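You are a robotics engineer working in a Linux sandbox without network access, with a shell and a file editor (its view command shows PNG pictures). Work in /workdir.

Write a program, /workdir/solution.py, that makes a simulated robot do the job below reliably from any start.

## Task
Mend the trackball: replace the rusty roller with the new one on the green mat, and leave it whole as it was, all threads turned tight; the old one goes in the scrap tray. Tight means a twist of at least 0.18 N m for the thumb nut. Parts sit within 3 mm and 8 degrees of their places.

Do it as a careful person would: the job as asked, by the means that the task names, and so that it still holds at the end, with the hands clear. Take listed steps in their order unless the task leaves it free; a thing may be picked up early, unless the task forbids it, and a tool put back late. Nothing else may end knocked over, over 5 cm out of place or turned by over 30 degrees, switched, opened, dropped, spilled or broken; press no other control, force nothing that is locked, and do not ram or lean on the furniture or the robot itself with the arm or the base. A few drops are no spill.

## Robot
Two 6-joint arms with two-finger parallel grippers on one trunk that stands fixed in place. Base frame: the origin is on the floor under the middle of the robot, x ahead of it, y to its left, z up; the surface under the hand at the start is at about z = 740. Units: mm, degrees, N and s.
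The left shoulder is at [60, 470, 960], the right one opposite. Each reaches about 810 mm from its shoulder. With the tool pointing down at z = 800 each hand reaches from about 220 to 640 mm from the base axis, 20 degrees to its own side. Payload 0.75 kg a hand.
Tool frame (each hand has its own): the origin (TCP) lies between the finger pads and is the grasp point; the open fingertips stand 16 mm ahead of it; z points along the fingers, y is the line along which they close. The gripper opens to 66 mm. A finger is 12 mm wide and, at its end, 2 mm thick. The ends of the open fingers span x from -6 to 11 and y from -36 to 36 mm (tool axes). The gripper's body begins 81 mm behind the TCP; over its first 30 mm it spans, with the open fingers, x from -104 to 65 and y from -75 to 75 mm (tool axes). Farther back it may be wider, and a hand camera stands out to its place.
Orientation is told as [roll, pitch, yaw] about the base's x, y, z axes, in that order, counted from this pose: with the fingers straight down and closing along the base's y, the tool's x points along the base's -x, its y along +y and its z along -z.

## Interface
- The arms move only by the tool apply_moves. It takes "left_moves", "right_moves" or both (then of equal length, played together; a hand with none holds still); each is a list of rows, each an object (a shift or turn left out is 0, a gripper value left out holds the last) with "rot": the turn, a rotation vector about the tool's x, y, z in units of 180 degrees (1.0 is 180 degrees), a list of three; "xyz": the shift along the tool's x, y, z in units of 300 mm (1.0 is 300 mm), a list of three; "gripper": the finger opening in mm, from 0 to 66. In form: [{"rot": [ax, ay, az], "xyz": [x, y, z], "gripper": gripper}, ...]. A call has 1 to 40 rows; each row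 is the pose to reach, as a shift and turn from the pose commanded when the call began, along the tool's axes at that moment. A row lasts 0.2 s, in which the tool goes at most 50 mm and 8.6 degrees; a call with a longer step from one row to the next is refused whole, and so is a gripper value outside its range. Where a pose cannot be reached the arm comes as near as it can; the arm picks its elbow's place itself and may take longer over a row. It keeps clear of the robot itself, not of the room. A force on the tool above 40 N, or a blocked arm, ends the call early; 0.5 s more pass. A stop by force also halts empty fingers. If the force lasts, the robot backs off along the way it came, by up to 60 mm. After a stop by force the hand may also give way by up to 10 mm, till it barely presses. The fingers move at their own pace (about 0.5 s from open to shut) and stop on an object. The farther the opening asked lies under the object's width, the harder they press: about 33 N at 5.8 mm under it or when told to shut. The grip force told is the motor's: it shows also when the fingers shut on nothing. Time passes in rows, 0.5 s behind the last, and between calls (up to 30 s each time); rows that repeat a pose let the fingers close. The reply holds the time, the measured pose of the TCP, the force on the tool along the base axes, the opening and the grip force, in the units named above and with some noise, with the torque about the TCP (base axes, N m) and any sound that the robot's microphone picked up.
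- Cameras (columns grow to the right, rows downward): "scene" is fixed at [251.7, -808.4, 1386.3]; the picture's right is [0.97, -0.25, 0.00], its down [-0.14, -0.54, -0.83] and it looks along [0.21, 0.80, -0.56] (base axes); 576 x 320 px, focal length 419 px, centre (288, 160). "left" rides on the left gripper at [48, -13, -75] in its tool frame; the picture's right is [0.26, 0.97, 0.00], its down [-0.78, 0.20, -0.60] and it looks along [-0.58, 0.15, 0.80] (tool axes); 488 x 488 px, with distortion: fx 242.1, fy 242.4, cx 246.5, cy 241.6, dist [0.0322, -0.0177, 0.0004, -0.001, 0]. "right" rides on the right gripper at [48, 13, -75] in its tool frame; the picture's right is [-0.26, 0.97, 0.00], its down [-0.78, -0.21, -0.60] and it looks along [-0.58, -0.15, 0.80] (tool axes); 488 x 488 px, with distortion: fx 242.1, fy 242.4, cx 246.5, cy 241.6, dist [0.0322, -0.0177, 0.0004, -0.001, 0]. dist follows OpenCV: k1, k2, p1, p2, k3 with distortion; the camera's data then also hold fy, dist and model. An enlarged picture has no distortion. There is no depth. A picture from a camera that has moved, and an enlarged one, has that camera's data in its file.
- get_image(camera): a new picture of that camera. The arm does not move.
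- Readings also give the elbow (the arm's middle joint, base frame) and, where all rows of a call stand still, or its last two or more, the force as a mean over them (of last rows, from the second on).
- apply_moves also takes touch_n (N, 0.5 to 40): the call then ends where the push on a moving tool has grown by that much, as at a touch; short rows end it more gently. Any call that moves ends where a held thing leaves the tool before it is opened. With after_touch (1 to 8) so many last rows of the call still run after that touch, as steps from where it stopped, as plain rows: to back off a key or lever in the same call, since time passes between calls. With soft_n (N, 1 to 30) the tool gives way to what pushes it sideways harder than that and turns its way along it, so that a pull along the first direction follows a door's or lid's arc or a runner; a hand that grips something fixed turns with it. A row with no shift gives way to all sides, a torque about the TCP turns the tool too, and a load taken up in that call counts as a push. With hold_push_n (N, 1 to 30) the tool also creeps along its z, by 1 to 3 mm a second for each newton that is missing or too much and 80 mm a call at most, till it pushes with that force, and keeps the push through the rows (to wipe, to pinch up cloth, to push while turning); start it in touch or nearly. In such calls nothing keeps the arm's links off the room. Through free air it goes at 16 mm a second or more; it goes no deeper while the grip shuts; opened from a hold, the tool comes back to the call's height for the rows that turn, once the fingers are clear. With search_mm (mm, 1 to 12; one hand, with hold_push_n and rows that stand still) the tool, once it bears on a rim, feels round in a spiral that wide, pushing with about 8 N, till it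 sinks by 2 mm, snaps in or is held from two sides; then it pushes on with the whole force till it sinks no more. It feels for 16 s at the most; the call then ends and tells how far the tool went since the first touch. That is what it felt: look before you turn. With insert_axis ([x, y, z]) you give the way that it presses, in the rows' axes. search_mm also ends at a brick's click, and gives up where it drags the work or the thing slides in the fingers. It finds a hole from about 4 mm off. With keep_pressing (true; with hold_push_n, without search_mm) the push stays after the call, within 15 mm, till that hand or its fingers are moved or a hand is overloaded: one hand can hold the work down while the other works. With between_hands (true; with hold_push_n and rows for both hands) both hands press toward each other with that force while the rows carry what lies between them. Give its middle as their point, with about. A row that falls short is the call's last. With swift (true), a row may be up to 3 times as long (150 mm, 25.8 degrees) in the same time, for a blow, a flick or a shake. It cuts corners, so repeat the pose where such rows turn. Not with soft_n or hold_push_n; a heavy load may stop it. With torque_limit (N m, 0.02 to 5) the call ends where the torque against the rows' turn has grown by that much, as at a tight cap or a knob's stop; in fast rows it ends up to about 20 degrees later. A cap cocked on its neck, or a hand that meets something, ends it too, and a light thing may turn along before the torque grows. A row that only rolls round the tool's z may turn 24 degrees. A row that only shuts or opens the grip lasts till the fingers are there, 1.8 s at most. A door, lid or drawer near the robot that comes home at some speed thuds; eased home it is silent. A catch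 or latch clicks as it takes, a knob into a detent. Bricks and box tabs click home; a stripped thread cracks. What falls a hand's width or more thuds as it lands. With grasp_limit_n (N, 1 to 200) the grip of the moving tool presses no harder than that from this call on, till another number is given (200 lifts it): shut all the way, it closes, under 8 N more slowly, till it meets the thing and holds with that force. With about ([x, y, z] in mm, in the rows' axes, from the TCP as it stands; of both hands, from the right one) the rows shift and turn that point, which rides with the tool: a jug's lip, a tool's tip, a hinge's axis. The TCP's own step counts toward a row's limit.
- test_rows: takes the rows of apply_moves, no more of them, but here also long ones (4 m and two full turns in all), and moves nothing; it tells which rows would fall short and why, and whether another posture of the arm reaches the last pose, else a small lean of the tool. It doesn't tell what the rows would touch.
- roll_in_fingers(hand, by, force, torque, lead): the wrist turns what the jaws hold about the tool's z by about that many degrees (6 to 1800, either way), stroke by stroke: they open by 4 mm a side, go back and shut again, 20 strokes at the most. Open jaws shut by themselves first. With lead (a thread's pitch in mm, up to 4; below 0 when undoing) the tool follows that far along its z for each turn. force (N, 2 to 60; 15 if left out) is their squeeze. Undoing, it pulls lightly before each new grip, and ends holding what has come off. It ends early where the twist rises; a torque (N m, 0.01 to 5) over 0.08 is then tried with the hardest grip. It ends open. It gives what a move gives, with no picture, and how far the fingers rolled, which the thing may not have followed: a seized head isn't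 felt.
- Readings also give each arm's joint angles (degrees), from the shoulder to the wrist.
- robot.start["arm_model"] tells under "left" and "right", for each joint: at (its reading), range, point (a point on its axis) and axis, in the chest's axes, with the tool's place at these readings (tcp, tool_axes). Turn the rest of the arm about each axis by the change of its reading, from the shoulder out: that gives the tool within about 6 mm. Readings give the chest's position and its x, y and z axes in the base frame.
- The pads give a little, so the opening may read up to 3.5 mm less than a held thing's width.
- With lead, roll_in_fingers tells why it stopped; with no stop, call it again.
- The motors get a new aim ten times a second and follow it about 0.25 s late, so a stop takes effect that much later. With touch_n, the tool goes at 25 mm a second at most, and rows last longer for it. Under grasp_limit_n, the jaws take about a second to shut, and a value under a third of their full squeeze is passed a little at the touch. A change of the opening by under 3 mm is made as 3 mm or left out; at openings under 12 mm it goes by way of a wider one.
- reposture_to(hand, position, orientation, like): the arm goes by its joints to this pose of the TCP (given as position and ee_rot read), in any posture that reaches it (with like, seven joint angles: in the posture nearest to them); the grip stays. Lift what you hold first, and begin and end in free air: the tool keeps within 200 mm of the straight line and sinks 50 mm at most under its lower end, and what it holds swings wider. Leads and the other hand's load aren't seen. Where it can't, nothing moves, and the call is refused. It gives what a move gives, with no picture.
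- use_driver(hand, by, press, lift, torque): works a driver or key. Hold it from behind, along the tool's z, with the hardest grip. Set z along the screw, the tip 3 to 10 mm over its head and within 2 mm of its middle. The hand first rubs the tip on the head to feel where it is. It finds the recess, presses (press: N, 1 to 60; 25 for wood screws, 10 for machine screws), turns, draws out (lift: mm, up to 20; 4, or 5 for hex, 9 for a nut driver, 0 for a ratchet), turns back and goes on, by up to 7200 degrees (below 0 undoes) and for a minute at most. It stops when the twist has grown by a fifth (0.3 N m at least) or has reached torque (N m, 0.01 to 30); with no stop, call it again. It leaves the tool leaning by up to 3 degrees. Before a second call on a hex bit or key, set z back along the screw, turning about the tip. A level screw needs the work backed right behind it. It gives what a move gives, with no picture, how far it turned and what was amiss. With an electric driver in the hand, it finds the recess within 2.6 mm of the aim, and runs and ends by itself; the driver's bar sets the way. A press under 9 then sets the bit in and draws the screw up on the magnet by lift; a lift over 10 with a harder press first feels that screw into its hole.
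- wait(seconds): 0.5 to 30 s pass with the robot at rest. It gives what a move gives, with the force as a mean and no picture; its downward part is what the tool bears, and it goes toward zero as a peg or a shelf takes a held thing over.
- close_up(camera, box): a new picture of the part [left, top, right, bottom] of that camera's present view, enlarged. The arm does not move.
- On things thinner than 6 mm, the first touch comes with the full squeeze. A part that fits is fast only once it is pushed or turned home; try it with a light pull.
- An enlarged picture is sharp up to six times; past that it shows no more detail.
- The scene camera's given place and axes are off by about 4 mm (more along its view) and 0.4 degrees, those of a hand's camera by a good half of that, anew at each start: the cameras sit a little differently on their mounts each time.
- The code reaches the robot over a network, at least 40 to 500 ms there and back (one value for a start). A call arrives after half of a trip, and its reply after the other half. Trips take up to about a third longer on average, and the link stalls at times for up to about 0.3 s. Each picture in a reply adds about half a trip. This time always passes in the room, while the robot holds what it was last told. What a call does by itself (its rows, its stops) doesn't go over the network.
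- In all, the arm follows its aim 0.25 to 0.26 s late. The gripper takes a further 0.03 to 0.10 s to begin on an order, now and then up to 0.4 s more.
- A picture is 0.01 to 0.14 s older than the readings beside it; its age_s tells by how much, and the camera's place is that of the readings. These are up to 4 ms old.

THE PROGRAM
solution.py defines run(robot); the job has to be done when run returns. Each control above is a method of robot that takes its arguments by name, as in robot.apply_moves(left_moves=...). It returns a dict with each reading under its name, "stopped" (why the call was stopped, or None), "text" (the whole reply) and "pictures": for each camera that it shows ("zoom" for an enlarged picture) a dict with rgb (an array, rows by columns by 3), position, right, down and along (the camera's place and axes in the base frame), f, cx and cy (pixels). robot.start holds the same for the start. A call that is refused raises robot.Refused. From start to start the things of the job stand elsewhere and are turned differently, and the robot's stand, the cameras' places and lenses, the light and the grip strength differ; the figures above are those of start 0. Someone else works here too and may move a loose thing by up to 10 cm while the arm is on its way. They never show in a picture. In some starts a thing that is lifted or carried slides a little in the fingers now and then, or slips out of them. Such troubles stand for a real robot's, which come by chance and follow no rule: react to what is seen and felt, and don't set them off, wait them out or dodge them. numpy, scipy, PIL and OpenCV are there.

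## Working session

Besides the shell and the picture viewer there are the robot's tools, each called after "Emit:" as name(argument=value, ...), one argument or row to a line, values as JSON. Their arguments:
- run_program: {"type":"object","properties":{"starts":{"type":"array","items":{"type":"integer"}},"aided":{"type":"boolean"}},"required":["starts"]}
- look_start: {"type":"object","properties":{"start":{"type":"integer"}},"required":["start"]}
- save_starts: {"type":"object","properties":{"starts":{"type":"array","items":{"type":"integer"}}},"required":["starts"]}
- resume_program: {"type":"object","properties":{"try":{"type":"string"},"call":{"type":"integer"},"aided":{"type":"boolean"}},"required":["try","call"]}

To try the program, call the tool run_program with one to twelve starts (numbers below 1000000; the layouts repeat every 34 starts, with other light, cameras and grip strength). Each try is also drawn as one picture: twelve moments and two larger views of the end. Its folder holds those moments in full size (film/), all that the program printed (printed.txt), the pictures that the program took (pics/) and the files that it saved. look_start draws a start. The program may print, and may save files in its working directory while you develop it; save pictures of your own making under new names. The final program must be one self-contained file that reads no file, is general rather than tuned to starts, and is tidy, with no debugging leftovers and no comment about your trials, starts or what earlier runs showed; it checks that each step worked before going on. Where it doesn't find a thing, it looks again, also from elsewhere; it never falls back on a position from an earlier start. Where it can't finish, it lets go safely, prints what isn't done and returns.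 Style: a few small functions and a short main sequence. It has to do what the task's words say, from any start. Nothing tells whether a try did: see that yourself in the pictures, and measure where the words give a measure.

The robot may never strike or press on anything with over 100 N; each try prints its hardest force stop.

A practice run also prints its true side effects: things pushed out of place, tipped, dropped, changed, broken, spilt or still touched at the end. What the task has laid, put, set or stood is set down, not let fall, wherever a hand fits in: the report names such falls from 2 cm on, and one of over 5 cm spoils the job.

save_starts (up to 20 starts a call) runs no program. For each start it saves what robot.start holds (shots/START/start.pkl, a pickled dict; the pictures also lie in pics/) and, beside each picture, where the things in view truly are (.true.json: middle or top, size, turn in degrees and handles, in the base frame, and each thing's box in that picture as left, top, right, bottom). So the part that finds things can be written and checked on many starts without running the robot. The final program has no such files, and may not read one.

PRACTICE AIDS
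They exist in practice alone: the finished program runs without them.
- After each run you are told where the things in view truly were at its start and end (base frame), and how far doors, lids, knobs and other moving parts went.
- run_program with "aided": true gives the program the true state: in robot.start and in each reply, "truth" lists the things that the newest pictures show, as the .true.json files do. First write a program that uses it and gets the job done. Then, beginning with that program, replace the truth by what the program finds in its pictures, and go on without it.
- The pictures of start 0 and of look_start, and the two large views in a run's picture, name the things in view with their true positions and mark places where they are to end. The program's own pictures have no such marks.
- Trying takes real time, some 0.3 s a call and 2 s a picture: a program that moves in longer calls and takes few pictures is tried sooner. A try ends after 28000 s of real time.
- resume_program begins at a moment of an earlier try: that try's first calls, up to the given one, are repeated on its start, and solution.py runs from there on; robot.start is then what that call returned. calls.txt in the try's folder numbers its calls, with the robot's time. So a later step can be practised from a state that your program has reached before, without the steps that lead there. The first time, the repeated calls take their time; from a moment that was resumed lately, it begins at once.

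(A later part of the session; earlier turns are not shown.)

```bash
cd /workdir; wc -l src/*; cat src/10* src/20* src/25* src/30*
```

```text
  104 src/10_geom.py
  112 src/20_shapes.py
   99 src/25_kinds.py
  128 src/30_picture.py
  275 src/40_arm.py
  104 src/50_find.py
  207 src/60_bench.py
  178 src/70_handle.py
  111 src/80_nuts.py
   67 src/90_main.py
 1385 total
"""Mend the trackball: open it, swap the rusty roller for the new one and close it again.

Lengths are in mm and angles in degrees. Poses are 4 x 4 matrices in the mat frame, whose origin
is the middle of the mat's top, with x away from the robot and z up. Each arm calibrates itself
from the outlines of the mat and of its own fingers in the pictures of its hand camera.
"""
from collections import namedtuple
from contextlib import suppress
from itertools import product

import cv2
import numpy as np
from numpy.linalg import inv, norm
from scipy.ndimage import gaussian_filter1d
from scipy.spatial.transform import Rotation


class Trouble(Exception):
    """A step did not work."""


class Lost(Trouble):
    """A thing is nowhere to be seen, so that another try is of no use."""


# ---------------------------------------------------------------- poses

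DOWN = np.diag([-1.0, 1.0, -1.0])
UP = np.array([0.0, 0.0, 1.0])


def rot(vector):
    return cv2.Rodrigues(np.radians(np.asarray(vector, float)))[0]


def rotvec(matrix):
    return Rotation.from_matrix(matrix).as_rotvec(degrees=True)


def pose(place=(0, 0, 0), axes=np.eye(3)):
    matrix = np.eye(4)
    matrix[:3, :3], matrix[:3, 3] = axes, place
    return matrix


def flat(x, y, z=0.0, yaw=0.0):
    return pose((x, y, z), rot(UP * yaw))


def downward(place, yaw):
    """The pose of a hand that points down."""
    return pose(place, rot(UP * yaw) @ DOWN)


def apply(frame, points):
    return np.asarray(points, float) @ frame[:3, :3].T + frame[:3, 3]


def nudge(frame, step):
    """Shift a pose by step[:3] and turn it about its own origin by step[3:]."""
    return pose(frame[:3, 3] + step[:3], rot(step[3:]) @ frame[:3, :3])


def gap(goal, frame):
    """The step that nudges frame onto goal."""
    return np.r_[goal[:3, 3] - frame[:3, 3], rotvec(goal[:3, :3] @ frame[:3, :3].T)]


def lifted(frame, height):
    return pose(UP * height) @ frame


def turned(frame, step):
    """A pose turned all the way round its own z, step by step."""
    return np.array([frame @ flat(0, 0, 0, yaw) for yaw in range(0, 360, step)])


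def apart(one, other):
    return norm(one[:2, 3] - other[:2, 3])


def lean(hand):
    return np.degrees(np.arccos(np.clip(-hand[..., 2, 2], -1, 1)))


def heading(vector):
    return np.degrees(np.arctan2(vector[1], vector[0]))


def wrap(angle, period=360):
    return (angle + period / 2) % period - period / 2


def twists(axes, pivots, point):
    """Steps of a pose at point for one degree about each axis, as columns."""
    return np.vstack([np.radians(np.cross(axes, point - pivots)).T, np.transpose(axes)])


def free_twists(frame, point):
    """Steps of a pose at point for a shift along and a turn about each axis of frame."""
    shifts = np.vstack([frame[:3, :3], np.zeros((3, 3))])
    return np.hstack([shifts, twists(frame[:3, :3].T, frame[:3, 3], point)])


# ---------------------------------------------------------------- colours

MAT_HUE = np.float32([0.7, 1, 0.84])


def green(c):
    return (c[..., 1] > 1.2 * c[..., 0] + 4) & (c[..., 1] > 45) & (c[..., 1] > 0.9 * c[..., 2])


def balanced(rgb):
    """A picture freed of its colour cast, if it shows enough of the mat to tell it."""
    mat = rgb[green(rgb)]
    return rgb * MAT_HUE / np.median(mat / mat[:, 1:2], 0) if len(mat) > 15000 else rgb


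def grey(c):
    return (c.min(-1) > 0.62 * c.max(-1)) & (c[..., 0] > 45) & ~green(c)


def pale(c):
    return grey(c) & (c[..., 0] > 85)


def dark(c):
    return (c.max(-1) < 125) & ~green(c)


def black(c):
    return c.max(-1) < 70


def yellowish(c):
    return (c[..., 2] < 0.68 * c[..., 1]) & (c[..., 1] > 0.6 * c[..., 0]) & ~green(c)


def gold(c):
    return yellowish(c) & (c[..., 0] >= c[..., 1]) & ~black(c)


def red(c):
    return (c[..., 0] > 1.7 * c[..., 1]) & (c[..., 2] > 0.7 * c[..., 1]) & ~black(c)


def brown(c):
    return (c[..., 0] > 1.4 * c[..., 1] + 4) & (c[..., 0] < 200) & (c[..., 1] - c[..., 2] > 0.16 * (c[..., 0] - c[..., 2]))


def anything(c):
    return c[..., 0] >= 0


def other_than(test):
    return lambda c: test(c) < 0.5


def dip(c):
    """How much darker, from 0 to 1, the middle third of the spots is than the other two thirds."""
    one, middle, two = np.split(c.mean(-1) + 5, 3, -1)
    return np.tanh(12 * np.maximum(0.98 - middle / np.minimum(one, two), 0))


def gap_in_gold(c):
    return dip(np.abs(c[..., :1] - c[..., 2:]))


# ---------------------------------------------------------------- shapes

# A convex solid, with tests for the colours just inside and outside its outline.
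Solid = namedtuple("Solid", "corners spacing inside outside")


def lathe(profile, x=0.0, y=0.0, count=72):
    """Corners of an upright round solid with the given (radius, height) profile."""
    angle = (np.arange(count) + 0.5) * 2 * np.pi / count
    return np.vstack([np.c_[x + r * np.cos(angle), y + r * np.sin(angle), np.full(count, z)] for r, z in profile])


def slab(half_x, half_y, profile):
    """Corners of a box whose upright edges are rounded with the given profile."""
    corners = lathe(profile)
    corners[:, :2] += np.sign(corners[:, :2]) * ([half_x, half_y] - corners[:, 0].max())
    return corners


def circle(radius, height, count=12):
    return lathe([(radius, height)], count=count)


def oblong(half_x, half_y, height):
    """Spots along the sides of a level rectangle."""
    shares = [(a, b) for a in (-1, 1) for b in (-0.75, -0.25, 0.25, 0.75)]
    return np.array([(a * half_x, b * half_y, height) for a, b in shares + [share[::-1] for share in shares]])


def arcs(radius, stations, span, count):
    """Spots across the top of a roller that lies along x."""
    angles = np.radians(np.linspace(-span, span, count))
    return np.array([(x, radius * np.sin(a), 6.5 + radius * np.cos(a)) for x in stations for a in angles])


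def grid(middle, half, cell, height=0.0):
    """Points of a level raster, rows along x and columns along y."""
    x, y = np.meshgrid(*(middle[i] + np.arange(-half[i], half[i] + cell / 2, cell) for i in (0, 1)), indexing="ij")
    return np.stack([x, y, np.full(x.shape, height)], -1)


def box_distance(points, half):
    """How far points lie outside a box about the origin; below zero inside it."""
    beyond = np.abs(points[..., :len(half)]) - half
    return norm(np.maximum(beyond, 0), axis=-1) + np.minimum(beyond.max(-1), 0)


# ---------------------------------------------------------------- what the things are like

TABLE_HEIGHT = 740.0
MAT_HALF, MAT_THICKNESS = (135, 290), 6.5
MAT = [Solid(slab(*MAT_HALF, [(0.1, -MAT_THICKNESS), (0.1, 0)]), 6, green, pale)]
TIP, FINGER_LENGTH = 16.3, 97
FINGER_END = np.array([(-1.88, 32.94, TIP), (8.18, 32.94, TIP), (8.18, 35.04, TIP),
                       (-13.6, 36.06, -17.4), (15.12, 48.73, -17.4)])
FINGERS = [Solid(FINGER_END * (-1, side, -1), 1, black, lambda c: c.max(-1) > 80) for side in (1, -1)]


def finger_spots(opening):
    """Spots on the edges of each finger, in the frame of the fingertips."""
    spots = np.array([(x + x_slope * up, opening / 2 + y + y_slope * up, -up) for up in range(0, FINGER_LENGTH, 6)
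                      for x, x_slope in ((-2, -0.35), (3, 0), (8.2, 0.21)) for y, y_slope in ((0, 0.06), (2.1, 0.41))])
    return np.array([spots, spots * (1, -1, 1)])


PALM = np.array([(x, y, -FINGER_LENGTH) for x in (-104, -20, 65) for y in (-75, 0, 75)])
LEAFLET_FOOT, LEAFLET_SLOPE = 205, 0.7
RIM, PLATE, THREAD = 47, 3.5, 6
STUDS = [(-48, 48), (48, -48)]
SLOT = flat(26.3, 0, 15.7, 90)

# A thing's origin is the middle of its underside. It is found by its marks, which are colour tests at spots,
# tried in steps of cell mm and turn degrees; least is the rating that counts as found. It looks the same
# after a turn by period. The edges of its solids give its exact pose.
Looks = namedtuple("Looks", "marks cell turn period least solids")
# The fingers aim at a height on its axis, with their tips at one of the lows. They may be turned round it
# in steps of turn, lean by up to sway towards either finger, and by up to pitch across that.
Grip = namedtuple("Grip", "height lows opening width turn sway pitch", defaults=(0, 30))
# Blocks are rounded boxes (middle, half size, rounding) for the hand to avoid. A deck (half size, height)
# is a face that other things may lie on. Let go in its tipped pose, it topples towards upright.
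Kind = namedtuple("Kind", "looks radius blocks grip deck tipped", defaults=(None, None, None))

CASE = Kind(
    Looks([(dark, oblong(60, 60, RIM)), (dark, oblong(52, 52, 5)), (other_than(dark), oblong(70, 70, RIM))],
          3, 5, 90, 0.5,
          [Solid(slab(65, 65, [(12, 2), (12, RIM)]), 3, other_than(green), green),
           Solid(slab(62, 62, [(9, RIM)]), 4, dark, other_than(green)),
           Solid(slab(9.75, 9.75, [(0.1, 11.8)]), 1.5, green, dark)]),
    87,
    [((63.5 * x, 63.5 * y, 23.5), (65 - 63.5 * abs(x), 65 - 63.5 * abs(y), 23.5), 0)
     for x, y in ((1, 0), (-1, 0), (0, 1), (0, -1))]
    + [((*stud, 0), (0, 0, top - radius), radius) for stud in STUDS for radius, top in ((6, RIM), (3, 61.5))],
    deck=((62, 62), 8))
COVER = Kind(
    Looks([(dark, circle(24.5, 12.5, 4)), (dip, lathe([(42, PLATE), (24.5, 12.5), (48, PLATE)], count=12)),
           (pale, oblong(60, 60, PLATE)), (other_than(pale), oblong(71, 71, PLATE))], 3, 5, 90, 0.35,
          [Solid(slab(65, 65, [(12, 1.4), (12, 2.7), (11.2, PLATE)]), 3, pale, lambda c: green(c) | (c.max(-1) < 110)),
           Solid(lathe([(28.6, PLATE), (28.6, 11.7)]), 2, dark, pale)]),
    87, [((0, 0, PLATE / 2), (65, 65, PLATE / 2), 0), ((0, 0, 0), (17, 17, 0), 12.5)],
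    Grip(8, [5], 66, 56, 15), ((65, 65), PLATE))
NUT = Kind(
    Looks([(gold, circle(9, 14, 8)), (gap_in_gold, lathe([(6, 14), (1.5, 14), (-6, 14)], count=6)),
           (other_than(gold), circle(21, 9))], 1.5, 360, 360, 0.5,
          [Solid(lathe([(12.2, 14)]), 1, gold, anything), Solid(lathe([(3.2, 14)]), 0.5, anything, gold)]),
    13, [((0, 0, 7), (6, 6, 1), 6)], Grip(9, [3.5], 38, 24.3, 10))
NUT_OVERTURNED = Kind(
    NUT.looks._replace(solids=[Solid(lathe([(12.2, 10)]), 1, gold, anything), NUT.looks.solids[1]]),
    13, NUT.blocks, Grip(5, [1.5], 38, 24.3, 15, 0, 48),
    tipped=pose(UP * 13.5, rot((0, 80, 0))) @ pose(UP * -5))
NUT_ON_EDGE = Kind(
    Looks([(gold, oblong(2.5, 6, 23)), (other_than(gold), oblong(14, 20, 12))], 1.5, 15, 360, 0.6,
          [Solid(lathe(profile) @ rot((0, -90, 0)) + UP * 12.2, 1, yellowish, other_than(gold))
           for profile in ([(12.2, -5), (12.2, 5)], [(6.8, 5), (6.8, 9)])]),
    13, [((0, 0, 12.2), (0, 0, 0), 12.2)], Grip(12.2, [5], 38, 24.3, 180, 0, 48),
    tipped=pose(UP * 11.5, rot((0, 68, 0))) @ pose(UP * -12.2))
BALL = Kind(
    Looks([(gold, circle(20, 25.4)), (other_than(gold), circle(33, 25.4))], 3, 360, 360, 0.55,
          [Solid(lathe([(25.4 * np.sin(a), 25.4 + 25.4 * np.cos(a)) for a in np.linspace(0.1, 3, 24)], count=48),
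                 2, gold, other_than(gold))]),
    25.4, [((0, 0, 25.4), (0, 0, 0), 25.4)], Grip(25.4, [18], 66, 49.5, 15))
RING = Kind(
    Looks([(dark, circle(16.5, 9)), (green, circle(3, 4.5, 4)), (green, circle(28, 4.5))], 1.5, 360, 360, 0.65,
          [Solid(lathe([(18.9, 0), (18.9, 9)]), 2, dark, green)]),
    19, [((0, 0, 0), (10, 10, 0), 9)])
CRADLE = Kind(
    Looks([(dark, lathe([(3, 8)], x, count=2)) for x in (-18, 18)]
          + [(green, lathe([(3, 8)], 0, y, 2)) for y in (-16, 16)] + [(green, oblong(33, 21, 8))], 3, 15, 180, 0.6,
          [Solid(slab(4.2, 10, [(0.1, 0), (0.1, 14.5)]) + (x, 0, 0), 1.5, dark, green) for x in (-18, 18)]),
    25, [((x, 0, 7.5), (4.2, 10, 7.5), 0) for x in (-18, 18)])
TRAY = Kind(
    Looks([(red, circle(30, 12, 8)), (red, oblong(50, 37, 22)), (other_than(red), oblong(63, 50, 22))],
          3, 6, 180, 0.6, []),
    68,
    [((53.5 * x, 41 * y, 11), (55 - 53.5 * abs(x), 42.5 - 41 * abs(y), 11), 0)
     for x, y in ((1, 0), (-1, 0), (0, 1), (0, -1))],
    deck=((52, 39.5), 4.5))
BANDS = [(dip, arcs(6.3, (x - 2.6, x, x + 2.6), *spread)) for spread in ((20, 2), (70, 9)) for x in (-13.8, 13.8)]
BAND_ENDS = [(other_than(dip), arcs(14, (x - 2.6, x, x + 2.6), 70, 2)) for x in (-13.8, 13.8)]
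STEEL_ROLLER = Kind(
    Looks(BANDS + [(grey, arcs(3, (x,), 40, 2)) for x in (0, -9, 9)] + BAND_ENDS, 1, 10, 180, 0.2, []),
    20, [((0, 0, 6.5), (14, 0, 0), 6.5)], Grip(6.5, [2, 4], 24, 11, 180, 20))
RUSTY_ROLLER = STEEL_ROLLER._replace(
    looks=Looks([(brown, arcs(3, (x,), 40, 2)) for x in (0, -9, 9)] + BANDS[2:], 1, 10, 180, 0.2, []))
BEARINGS = Kind(None, 25, [((x, 0, 4.5), (4, 9.75, 4.5), 0) for x in (-18.4, 18.4)])


# ---------------------------------------------------------------- pictures

Fit = namedtuple("Fit", "pose information pull hits")


def outline(solid, eye):
    """Points along a convex solid's outline as seen from an eye above it, and their tangents."""
    shadow = (solid.corners[:, :2] - eye[:2]) / np.maximum(eye[2] - solid.corners[:, 2:], 1)
    ring = solid.corners[cv2.convexHull(shadow.astype(np.float32), returnPoints=False)[:, 0]]
    sides = np.roll(ring, -1, 0) - ring
    starts = np.r_[0, np.cumsum(norm(sides, axis=1))]
    along = np.arange(0, starts[-1], solid.spacing)
    side = np.searchsorted(starts, along, "right") - 1
    tangents = sides[side] / norm(sides[side], axis=1, keepdims=True)
    return ring[side] + tangents * (along - starts[side])[:, None], tangents


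class Picture:
    """A camera's picture. told is the camera's pose as read, camera the best estimate of it."""

    def __init__(self, data):
        self.rgb = balanced(data["rgb"].astype(np.float32))
        self.focal = np.array([data["f"], data.get("fy", data["f"])])
        self.centre = np.array([data["cx"], data["cy"]]) - 0.5
        self.dist = np.array(data.get("dist", np.zeros(5)), float)
        axes = Rotation.from_matrix(np.array([data["right"], data["down"], data["along"]]).T)
        self.told = self.camera = pose(data["position"], axes.as_matrix())
        self.clear = np.pad(np.ones(np.subtract(self.rgb.shape[:2], 10), np.uint8), 5)

    def pixels(self, points, camera=None):
        local = apply(inv(self.camera if camera is None else camera), points)
        x, y = (np.clip(local[..., i] / np.maximum(local[..., 2], 1), -1.25, 1.25) for i in (0, 1))
        k1, k2, p1, p2, k3 = self.dist
        r = x * x + y * y
        swell = 1 + r * (k1 + r * (k2 + r * k3))
        bent = [x * swell + 2 * p1 * x * y + p2 * (r + 2 * x * x), y * swell + p1 * (r + 2 * y * y) + 2 * p2 * x * y]
        return np.stack(bent, -1) * self.focal + self.centre

    def blank(self, points):
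        """Leave the part of the picture that these points span out of account."""
        hull = cv2.convexHull(self.pixels(points).astype(np.int32))
        cv2.fillConvexPoly(self.clear, hull, 0)
        cv2.polylines(self.clear, [hull], True, 0, 5)

    def shows(self, pixels):
        columns, rows = (np.clip(pixels[..., i].astype(int), 0, self.clear.shape[1 - i] - 1) for i in (0, 1))
        return self.clear[rows, columns] > 0

    def shown(self, solid, at):
        """How many points of the outline of a solid at a pose are in view."""
        points = outline(solid, (inv(at) @ self.camera)[:3, 3])[0]
        return self.shows(self.pixels(apply(at, points))).sum()

    def colours(self, pixels):
        pixels = pixels.astype(np.float32)
        return cv2.remap(self.rgb, pixels[..., 0], pixels[..., 1], cv2.INTER_LINEAR)

    def edges(self, solid, camera, reach):
        """Outline points with a fitting edge within reach pixels, those edges and their normals."""
        points, tangents = outline(solid, camera[:3, 3])
        pixels = self.pixels(points, camera)
        along = self.pixels(points + 0.1 * tangents, camera) - pixels
        along /= norm(along, axis=1, keepdims=True) + 1e-12
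        normals = np.c_[-along[:, 1], along[:, 0]]
        offsets = np.arange(-reach - 3, reach + 3.1, 0.5)
        line = pixels[:, None] + normals[:, None] * offsets[:, None]
        colours = sum(self.colours(line + along[:, None] * k) for k in (-1, 0, 1)) / 3
        light = (colours / 255) ** 2.2
        rise = norm(gaussian_filter1d(light, 1.5, axis=1, order=1), axis=2)
        grain = np.maximum(0.012 * norm(light[:, 6:-6], axis=2), 0.002)
        before, here, after = rise[:, 5:-7], rise[:, 6:-6], rise[:, 7:-5]
        fitting = solid.inside(colours[:, :-12]) & solid.outside(colours[:, 12:]) & self.shows(line[:, 6:-6])
        fitting &= (here >= before) & (here > after) & (here > grain)
        best = np.arange(len(points)), np.argmax(here * fitting, 1)
        fine = 0.25 * (before - after)[best] / np.minimum((before - 2 * here + after)[best], -1e-9)
        found = pixels + normals * (offsets[best[1] + 6] + fine)[:, None]
        keep = fitting[best]
        return points[keep], found[keep], normals[keep]

    def fit(self, solids, camera_at, spread, reaches):
        """Find the step, of prior covariance spread, for which camera_at(step) sees the solids' edges."""
        step, prior = np.zeros(6), inv(spread)
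        for reach in reaches:
            parts = [self.edges(solid, camera_at(step), reach) for solid in solids]
            points, found, normals = (np.concatenate(part) for part in zip(*parts))
            scale = reach / 6
            for _ in range(3):
                miss, *moved = (((self.pixels(points, camera_at(step + d)) - found) * normals).sum(1)
                                for d in np.vstack([np.zeros(6), 1e-3 * np.eye(6)]))
                slopes = (np.array(moved) - miss) / 1e-3
                weighted = slopes / (scale ** 2 + miss ** 2) / 3
                information, pull = weighted @ slopes.T, -weighted @ miss
                change = np.linalg.solve(information + prior, pull - prior @ step)
                step = step + change
        return Fit(step, information, pull - information @ change, np.exp(-miss ** 2).sum())

    def fit_camera(self, solids, guess, spread, reaches):
        fit = self.fit(solids, lambda step: nudge(guess, step), spread, reaches)
        return fit._replace(pose=nudge(guess, fit.pose))

    def fit_thing(self, solids, guess, slack, reaches):
        """The pose of a thing, which may differ from guess by about slack along and about its own axes."""
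        fit = self.fit(solids, lambda step: inv(guess @ nudge(np.eye(4), step)) @ self.camera,
                       np.diag(np.square(slack)) + 1e-6 * np.eye(6), reaches)
        return fit._replace(pose=guess @ nudge(np.eye(4), fit.pose))

    def rate(self, marks, places, axes):
        """How well, from 0 to 1, the marks of a thing with these axes show at each place."""
        rating = np.ones(len(places))
        for test, spots in marks:
            live = np.flatnonzero(rating > 0.08)
            for first in range(0, len(live), 4000):
                some = live[first:first + 4000]
                pixels = self.pixels(places[some, None] + spots @ axes.T)
                results = test(self.colours(pixels))
                shown = self.shows(pixels).reshape(len(some), -1, results.shape[1]).all(1)
                rating[some] *= (results * shown).mean(1) / (0.2 + 0.8 * shown.mean(1))
        return rating * (rating > 0.08)


def match(pictures, marks, places, turns):
    """The best mean rating of the marks among the places and the turned axes, and the pose that has it."""
    ratings = np.mean([[picture.rate(marks, places, axes) for axes in turns] for picture in pictures], 0)
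    turn, place = np.unravel_index(ratings.argmax(), ratings.shape)
    alike = (ratings[turn] >= 0.97 * ratings.max()) & (norm(places - places[place], axis=1) < 15)
    return ratings.max(), pose(places[alike].mean(0), turns[turn])
```

```bash
cd /workdir; cat src/40* src/50*
```

```text
# ---------------------------------------------------------------- arms

JOINTS = [0, 1, 3, 4, 5, 6]
SHOULDER, ELBOW, WRIST, ROLL = 1, 2, 4, 5
ARM_LENGTH, WRIST_REACH, WRIST_LENGTH = 606, 595, 199.7
TIPS = pose((0, 0, TIP))
CAMERA_PLACE = {"left": (47.55, -12.56), "right": (47.55, 12.56)}


class Model:
    """An arm's geometry, and its errors as learnt from pictures.

    The errors are, six each: joint offsets, joint sag, joint gains, camera mount and robot base.
    """

    SPREAD = np.r_[[3] * 6, [0.7] * 6, [0.2] * 6, [3] * 3, [0.3] * 3, 20, 20, 5, 0.2, 0.2, 3]
    SCATTER = np.diag(np.square([0.2] * 3 + [0.04] * 3))

    def __init__(self, start, side, base):
        data, chest = start["arm_model"][side], np.array(start["chest position"])
        self.home, self.limits = np.array(data["at"])[JOINTS], np.array(data["range"])[JOINTS]
        self.pivots, axes = np.array(data["point"])[JOINTS] + chest, np.array(data["axis"])[JOINTS]
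        self.axes = axes / norm(axes, axis=1, keepdims=True)
        self.tool = pose(data["tcp"] + chest, rot(rotvec(np.transpose(data["tool_axes"]))))
        told = Picture(start["pictures"][side]).told
        self.mount = inv(self.tool) @ told
        self.mount[:2, 3] = CAMERA_PLACE[side]
        self.told_shift = self.tool @ self.mount @ inv(told)
        self.base, self.errors, self.trim = base, np.zeros(30), np.zeros(6)
        self.covariance = np.diag(self.SPREAD ** 2)
        self.sightings = []

    def chain(self, joints):
        """The TCP, joint axes and pivots of the faultless arm, in the robot's base frame."""
        frame, axes, pivots = np.eye(4), [], []
        for axis, pivot, angle in zip(self.axes, self.pivots, joints - self.home):
            axes.append(frame[:3, :3] @ axis)
            pivots.append(apply(frame, pivot))
            turn = rot(axis * angle)
            frame = frame @ pose(pivot - turn @ pivot, turn)
        return frame @ self.tool, np.array(axes), np.array(pivots)

    def features(self, joints):
        """How much each joint truly turns for a unit of its offset, its sag and its gain."""
        tcp, axes, pivots = self.chain(joints)
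        levers = np.cross(axes, tcp[:3, 3] - pivots)[:, 2] / 500
        return np.hstack([np.eye(6), np.diag(levers), np.diag(np.sin(np.radians(joints - self.home)))])

    def true_base(self):
        return nudge(np.eye(4), self.errors[24:]) @ self.base

    def true_mount(self):
        return nudge(self.mount, self.errors[18:24])

    def true_chain(self, joints):
        """The TCP, joint axes and pivots where they truly are, in the mat frame."""
        tcp, axes, pivots = self.chain(joints + self.features(joints) @ self.errors[:18])
        base = self.true_base()
        return nudge(base @ tcp, self.trim), axes @ base[:3, :3].T, apply(base, pivots)

    def camera(self, joints):
        """The camera's pose and its slopes by the errors; without joints, on a hand that points down."""
        slopes = np.zeros((6, 30))
        tcp, axes, pivots = (pose(axes=DOWN), None, None) if joints is None else self.true_chain(joints)
        camera = tcp @ self.true_mount()
        slopes[:, 18:24] = np.kron(np.eye(2), tcp[:3, :3])
        if joints is not None:
            slopes[:, :18] = twists(axes, pivots, camera[:3, 3]) @ self.features(joints)
            slopes[:, 24:] = free_twists(pose(self.errors[24:27]), camera[:3, 3])
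        return camera, slopes

    def sight(self, picture, solids, joints):
        """Fit the camera to solids of known place, within what the model allows."""
        guess, slopes = self.camera(joints)
        spread = slopes @ self.covariance @ slopes.T + 4 * self.SCATTER
        doubt = np.sqrt(np.diag(spread)) @ [1, 1, 1, 3, 3, 3]
        return picture.fit_camera(solids, guess, spread, [r for r in (50, 35, 24, 16, 10) if r < doubt] + [6, 3, 2])

    def learn(self, joints, fit):
        """Refit the errors to all sightings; what is left of the newest one becomes the trim."""
        soften = inv(np.eye(6) + fit.information @ self.SCATTER)
        self.sightings.append((joints, fit.pose, soften @ fit.information, soften @ fit.pull))
        self.trim = np.zeros(6)
        for _ in range(6):
            system, wanted = np.diag(self.SPREAD ** -2), -self.errors / self.SPREAD ** 2
            for seen_at, seen, information, pull in self.sightings:
                camera, slopes = self.camera(seen_at)
                left_over = information @ gap(seen, camera) + pull
                system += slopes.T @ information @ slopes
                wanted += slopes.T @ left_over
            self.covariance = inv(system)
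            change = self.covariance @ wanted
            self.errors = self.errors + change
            if norm(change) < 0.3:
                break
        if joints is not None:
            trim = self.SCATTER @ (left_over - information @ slopes @ change)
            self.trim = free_twists(pose(camera[:3, 3]), self.true_chain(joints)[0][:3, 3]) @ trim


def solve(chain, goal, joints):
    """Joint angles near the given ones at which chain puts the TCP at goal."""
    for _ in range(40):
        tcp, axes, pivots = chain(joints)
        change = np.linalg.lstsq(twists(axes, pivots, tcp[:3, 3]), gap(goal, tcp), rcond=None)[0]
        largest = np.abs(change).max()
        joints = joints + change * min(1, 15 / (largest + 1e-9))
        if largest < 0.01:
            return joints
    raise Trouble("a place is out of reach")


class Arm:
    """One arm, moved in the mat frame by where its fingertips truly are."""

    def __init__(self, robot, side, base):
        self.robot, self.side, self.sign = robot, side, 1 if side == "left" else -1
        self.model = Model(robot.start, side, base)
        self.read(robot.start)
        self.order = None
        self.rest = downward(apply(base, (330, self.sign * 400, 1000)), 0)

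    def read(self, reply):
        self.width = reply[self.side + "_width"]
        axes = Rotation.from_euler("xyz", reply[self.side + "_ee_rot"], degrees=True).as_matrix() @ DOWN
        self.twist = -axes[:, 2] @ reply[self.side + "_moment"]
        rough = np.array(reply[self.side + "_joint angles"])[JOINTS]
        tcp, *frame = self.model.chain(rough)
        weights = np.array([0.5] * 3 + [1] * 3)
        system = np.vstack([twists(*frame, tcp[:3, 3]) * weights[:, None], np.eye(6)])
        miss = gap(pose(reply[self.side + "_position"], axes), tcp) * weights
        self.joints = rough + np.linalg.lstsq(system, np.r_[miss, np.zeros(6)], rcond=None)[0]

    @property
    def hand(self):
        """The tool frame, moved forward to the fingertips."""
        return self.model.true_chain(self.joints)[0] @ TIPS

    @property
    def shoulder(self):
        return self.model.true_chain(self.joints)[2][SHOULDER]

    def posture(self, hands):
        """For each hand pose, the wrist's distance from the shoulder and about how far it is bent and rolled."""
        x, y, z, place = hands[:, :3].transpose(2, 0, 1)
        out = place - z * (WRIST_LENGTH + TIP) - self.shoulder
        stretch = norm(out, axis=1)
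        droop = np.arccos(np.minimum(stretch / ARM_LENGTH, 1)) - np.arcsin(out[:, 2] / stretch)
        forearm = np.c_[out[:, :2] * (np.cos(droop) / norm(out[:, :2], axis=1))[:, None], -np.sin(droop)]
        along_x, along_y, along_z = ((forearm * axis).sum(1) for axis in (x, y, z))
        return stretch, np.degrees(np.arccos(along_z)), heading((-along_x, -along_y))

    def clears_stand(self, hands):
        """Whether the gripper's body stays clear of the robot's stand in each hand pose."""
        return (hands[:, :3, 3] - hands[:, :3, 2] * FINGER_LENGTH - self.shoulder) @ self.model.base[:3, 0] > 198

    def within_reach(self, hand):
        """That hand pose, leant towards the shoulder as far as it takes to reach it."""
        out = hand[:3, 3] - self.shoulder
        leant = np.array([nudge(hand, np.r_[0, 0, 0, np.cross(out, UP) / norm(out[:2]) * a]) for a in range(50)])
        fits = self.posture(leant)[0] <= WRIST_REACH + 2
        if not fits.any():
            raise Trouble("a place is out of reach")
        return leant[fits.argmax()]

    def look(self, learn=True):
        """Take a picture; with learn, improve the model from the mat's edges in it."""
        picture = Picture(self.robot.get_image(camera=self.side)["pictures"][self.side])
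        model = self.model
        self.joints = solve(model.chain, model.told_shift @ picture.told @ inv(model.mount), self.joints)
        picture.camera = model.camera(self.joints)[0]
        for finger in finger_spots(self.width):
            picture.blank(apply(self.hand, finger))
        if learn:
            fit = model.sight(picture, MAT, self.joints)
            if fit.hits > 15:
                model.learn(self.joints, fit)
        picture.camera = model.camera(self.joints)[0]
        return picture

    def slack(self, joints, sense):
        """How far the order must lead the joints to lower (1), hold (0) or raise (-1) the shoulder."""
        pivots = self.model.chain(joints)[2]
        lever = norm((pivots[WRIST] - pivots[SHOULDER])[:2]) / 510
        return np.eye(6)[SHOULDER] * lever * (1.15 * sense - 1.55)

    def held_order(self):
        """The joint angles that the motors aim at. After a stop, an absolute move makes them known again."""
        if self.order is None:
            self.order = self.joints + self.slack(self.joints, 0)
            tcp = self.model.chain(self.order)[0]
            angles = Rotation.from_matrix(tcp[:3, :3] @ DOWN).as_euler("xyz", degrees=True)
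            with suppress(self.robot.Refused):
                self.read(self.robot.reposture_to(hand=self.side, position=tcp[:3, 3].tolist(),
                                                  orientation=angles.tolist(), like=np.insert(self.order, 2, 0).tolist()))
        return self.order

    def play(self, rows, order):
        try:
            reply = self.robot.apply_moves(**{self.side + "_moves": rows})
        except self.robot.Refused as refusal:
            raise Trouble(f"a move was refused: {refusal}") from refusal
        self.read(reply)
        self.order = None if reply["stopped"] else order
        if reply["stopped"]:
            raise Trouble(f"the {self.side} arm was stopped: {reply['stopped']}")

    def send(self, orders, opening=None):
        """Play joint orders, in as many rows as the steps between them need."""
        path = [self.held_order()]
        for order in orders:
            step = gap(self.model.chain(order)[0], self.model.chain(path[-1])[0])
            path += list(np.linspace(path[-1], order, int(max(norm(step[:3]) / 45, norm(step[3:]) / 8)) + 2)[1:])
        for first in range(0, len(path) - 1, 40):
            origin, *tcps = (self.model.chain(order)[0] for order in path[first:first + 41])
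            rows = [{"xyz": (step[:3, 3] / 300).tolist(), "rot": (rotvec(step[:3, :3]) / 180).tolist()}
                    for step in inv(origin) @ tcps]
            if opening is not None:
                rows[0]["gripper"] = float(opening)
            self.play(rows, path[first + len(rows)])

    def roll(self, *steps):
        """Play steps (turn, opening): roll the hand anticlockwise as seen from above, then set the fingers."""
        rows, angle = [], 0.0
        for turn, opening in steps:
            if turn:
                angles = np.linspace(angle, angle + turn, int(abs(turn) / 23) + 2)[1:]
                rows += [{"rot": [0, 0, -a / 180]} for a in [*angles, angles[-1]]]
            angle += turn
            if opening is not None:
                rows.append({"rot": [0, 0, -angle / 180], "gripper": float(opening)})
        self.play(rows, self.held_order() + np.eye(6)[ROLL] * self.sign * angle)

    def grip(self, opening):
        self.roll((0, opening))

    def move(self, hand, pace=25, opening=None):
        """Take the fingertips straight to a pose, pace mm a row."""
        start, goal = self.hand, self.within_reach(hand)
        swing = Rotation.align_vectors([goal[:3, 2]], [start[:3, 2]])[0].as_rotvec(degrees=True)
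        step = np.r_[goal[:3, 3] - start[:3, 3], swing]
        path, orders, sense = [self.joints], [], 0
        for share in np.linspace(0, 1, int(max(norm(step[:3]) / pace, norm(swing) / 4)) + 2)[1:]:
            path.append(solve(self.model.true_chain, nudge(start, step * share) @ inv(TIPS), path[-1]))
        path = np.array(path)
        last = wrap(path[-1, ROLL] - self.sign * heading((inv(nudge(start, step)) @ goal)[:, 0]))
        path[:, ROLL] = np.linspace(self.joints[ROLL], np.clip(last, -168, 168), len(path))
        for joints, ahead in zip(path, path[1:]):
            sense = np.clip(sense + (ahead - joints)[SHOULDER] / 0.1, -1, 1)
            orders.append(ahead + self.slack(ahead, sense))
        self.send(orders + [orders[-1], ahead + self.slack(ahead, 0.3 * sense)], opening)

    def settle(self, hand, sideways=0.7, upright=1.2, tries=20):
        """Coax the sticking joints, a few mm a call, until the fingertips are at a pose; late tries ask for less."""
        weights, costs = np.array([3, 3, 0.8, 1.2, 1.2, 2]), np.diag([3, 2, 1, 1, 1, 0.5])
        aim = self.joints[SHOULDER]
        for done in range(tries):
            order, miss = self.held_order(), gap(hand, self.hand)
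            worst = max(norm(miss[:2]) / sideways, abs(miss[2]) / upright, np.abs(miss[3:]).max() / (0.6 + sideways))
            if worst < max(done / 8, 1):
                return
            miss[2] = np.clip(miss[2], -4, 4)
            slopes = twists(*self.model.true_chain(self.joints)[1:], self.hand[:3, 3])
            change = np.linalg.lstsq(np.vstack([slopes * weights[:, None], costs]),
                                     np.r_[miss * weights, np.zeros(6)], rcond=None)[0]
            lead, unmet = change[SHOULDER], np.clip(aim - self.joints[SHOULDER], -1.5, 1.5)
            if abs(miss[2]) < 0.7 * upright and abs(lead) < upright / 14:
                lead = 0
            elif lead * unmet > 0:
                lead += 0.8 * unmet
            order = self.joints + np.clip(order - self.joints, -1.2, 1.2) + 0.8 * change
            order[SHOULDER] = aim = self.joints[SHOULDER] + lead
            self.send([order + self.slack(order, np.sign(lead))] * 2 + [order + self.slack(order, 0)])


# ---------------------------------------------------------------- finding things

def find_mat(pictures):
    """The mat's rough pose in the base frame: the rectangle that holds the most green."""
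    cell = 5
    points = grid((450, 50), (350, 650), cell, TABLE_HEIGHT + MAT_THICKNESS)
    votes = np.zeros(points.shape[:2], np.float32)
    for name, data in pictures.items():
        picture = Picture(data)
        colours = picture.colours(picture.pixels(points))
        votes += (green(colours) - 0.7 * pale(colours)) * (1 if name == "scene" else 0.3)
    window, best = grid((0, 0), (330, 330), cell), (0, None)
    for yaw in range(-30, 31, 2):
        inside = (np.abs(window @ rot(UP * yaw))[..., :2] < MAT_HALF).all(-1).astype(np.float32)
        score = cv2.filter2D(votes, -1, inside / inside.sum(), borderType=cv2.BORDER_CONSTANT)
        if score.max() > best[0]:
            best = score.max(), flat(*points.reshape(-1, 3)[score.argmax()], yaw)
    return best[1] if best[0] > 0.15 else None


def locate(picture, kind, guesses, slack):
    """The exact pose of a thing near one of the guesses, after the margin by which it counts as found."""
    looks = kind.looks
    if looks.solids:
        size = kind.radius * picture.focal[0] / norm(gap(guesses[0], picture.camera)[:3])
        reaches = [reach for reach in (24, 14, 8) if reach < size / 3.2] + [4, 2]
        fits = [picture.fit_thing(looks.solids, guess, slack, reaches[first:])
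                for guess in guesses for first in {0, len(reaches) - 2}]
        fit = max(fits, key=lambda fit: fit.hits)
        shown = sum(picture.shown(solid, fit.pose) for solid in looks.solids)
        return (fit.hits - 10) / (shown + 1) - 0.27, fit.pose
    places, turns = grid((0, 0), (4, 4), 0.25).reshape(-1, 3), np.array([rot(UP * turn) for turn in range(-12, 13, 2)])
    finds = [match([picture], looks.marks, apply(guess, places), guess[:3, :3] @ turns) for guess in guesses]
    rating, at = max(finds, key=lambda find: find[0])
    return rating - looks.least, at


def locate_sloping(pictures, kind, at):
    """The same for a roller seen from several sides, whose height and slope are in doubt."""
    for half, cell, angle in ((7, 1, 7), (1.2, 0.3, 1.5)):
        places = np.vstack([grid(at[:, 3], (half, half), cell, at[2, 3] + rise).reshape(-1, 3)
                            for rise in np.arange(-2 * half, 2 * half, 1.5 * cell)])
        turns = [rot(UP * turn * angle) @ at[:3, :3] @ rot((0, slope * angle, 0))
                 for turn in (0, -1, 1) for slope in sorted(range(-4, 5), key=abs)]
        rating, at = match(pictures, kind.looks.marks, places, turns)
    return rating - 2 * kind.looks.least, at


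def locate_askew(picture, last):
    """The same for the cover, where it may have come to lean on something near its last pose."""
    tilts = [np.eye(3)] + [rot(vector) for vector in circle(25, 0, 8)]
    places = np.vstack([grid(last[:, 3], (60, 60), 3, height).reshape(-1, 3) for height in (10, 25, 40, 55)])
    bezel = match([picture], COVER.looks.marks[:2], places, tilts)[1][:3, 3]
    guesses = [pose(bezel, tilt @ rot(UP * (heading(last[:, 0]) + turn))) for tilt in tilts for turn in (-25, 0, 25)]
    return locate(picture, COVER, guesses, (10, 10, 15, 15, 15, 15))


class Thing:
    """A thing and where it was last seen. It has one kind for each way that it can lie; a mere place has none."""

    def __init__(self, name, kinds, at=None):
        self.name, self.kinds, self.kind, self.pose = name, kinds, kinds[0] if kinds else None, at
        self.missed = []

    def distances(self, points):
        """How far the points are from each of the thing's blocks."""
        local = apply(inv(self.pose), points)
        return np.array([box_distance(local - middle, half) - rounding for middle, half, rounding in self.kind.blocks])

    def top(self):
        return self.pose[2, 3] + max(middle[2] + half[2] + rounding for middle, half, rounding in self.kind.blocks)

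    def match(self, picture, places, kind):
        looks, yaw = kind.looks, 0 if self.pose is None else heading(self.pose[:, 0])
        turns = [rot(UP * (yaw + wrap(turn, looks.period))) for turn in range(0, looks.period, looks.turn)]
        return match([picture], looks.marks, places, turns)

    def measure(self, picture, guesses, slack):
        """Take the exact pose from a picture, if it shows the thing near one of the guesses."""
        margin, at = locate(picture, self.kind, guesses, slack)
        if margin > 0:
            self.pose = at
        return margin > 0

    def triangulate(self, pictures, guesses):
        """The same for a roller in several pictures. One that lies about as expected is taken to lie level."""
        margin, at = max((locate_sloping(pictures, self.kind, guess) for guess in guesses), key=lambda find: find[0])
        if margin > 0:
            level = flat(*apply(at, UP * self.kind.grip.height)[:2], self.pose[2, 3], heading(at[:, 0]))
            self.pose = level if abs(at[2, 3] - level[2, 3]) < 3 and abs(at[2, 0]) < 0.16 else at
        return margin > 0

    def grasps(self):
        """The poses that a hand may have on the thing, in the thing's frame."""
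        grip, tips = self.kind.grip, finger_spots(self.kind.grip.opening)[:, :6]
        pitches, sways, hands = range(-grip.pitch, grip.pitch + 1, 3), range(-grip.sway, grip.sway + 1, 4), []
        for pitch, sway, low in product(pitches, sways, grip.lows):
            axes = rot((sway, 0, 0)) @ rot((0, pitch, 0)) @ DOWN
            depth = (low - grip.height - (tips @ axes[2]).min()) / axes[2, 2]
            if depth > 1:
                hands.append(pose(UP * grip.height + axes[:, 2] * depth, axes))
        return (turned(np.eye(4), grip.turn)[:, None] @ np.array(hands)).reshape(-1, 4, 4)
```

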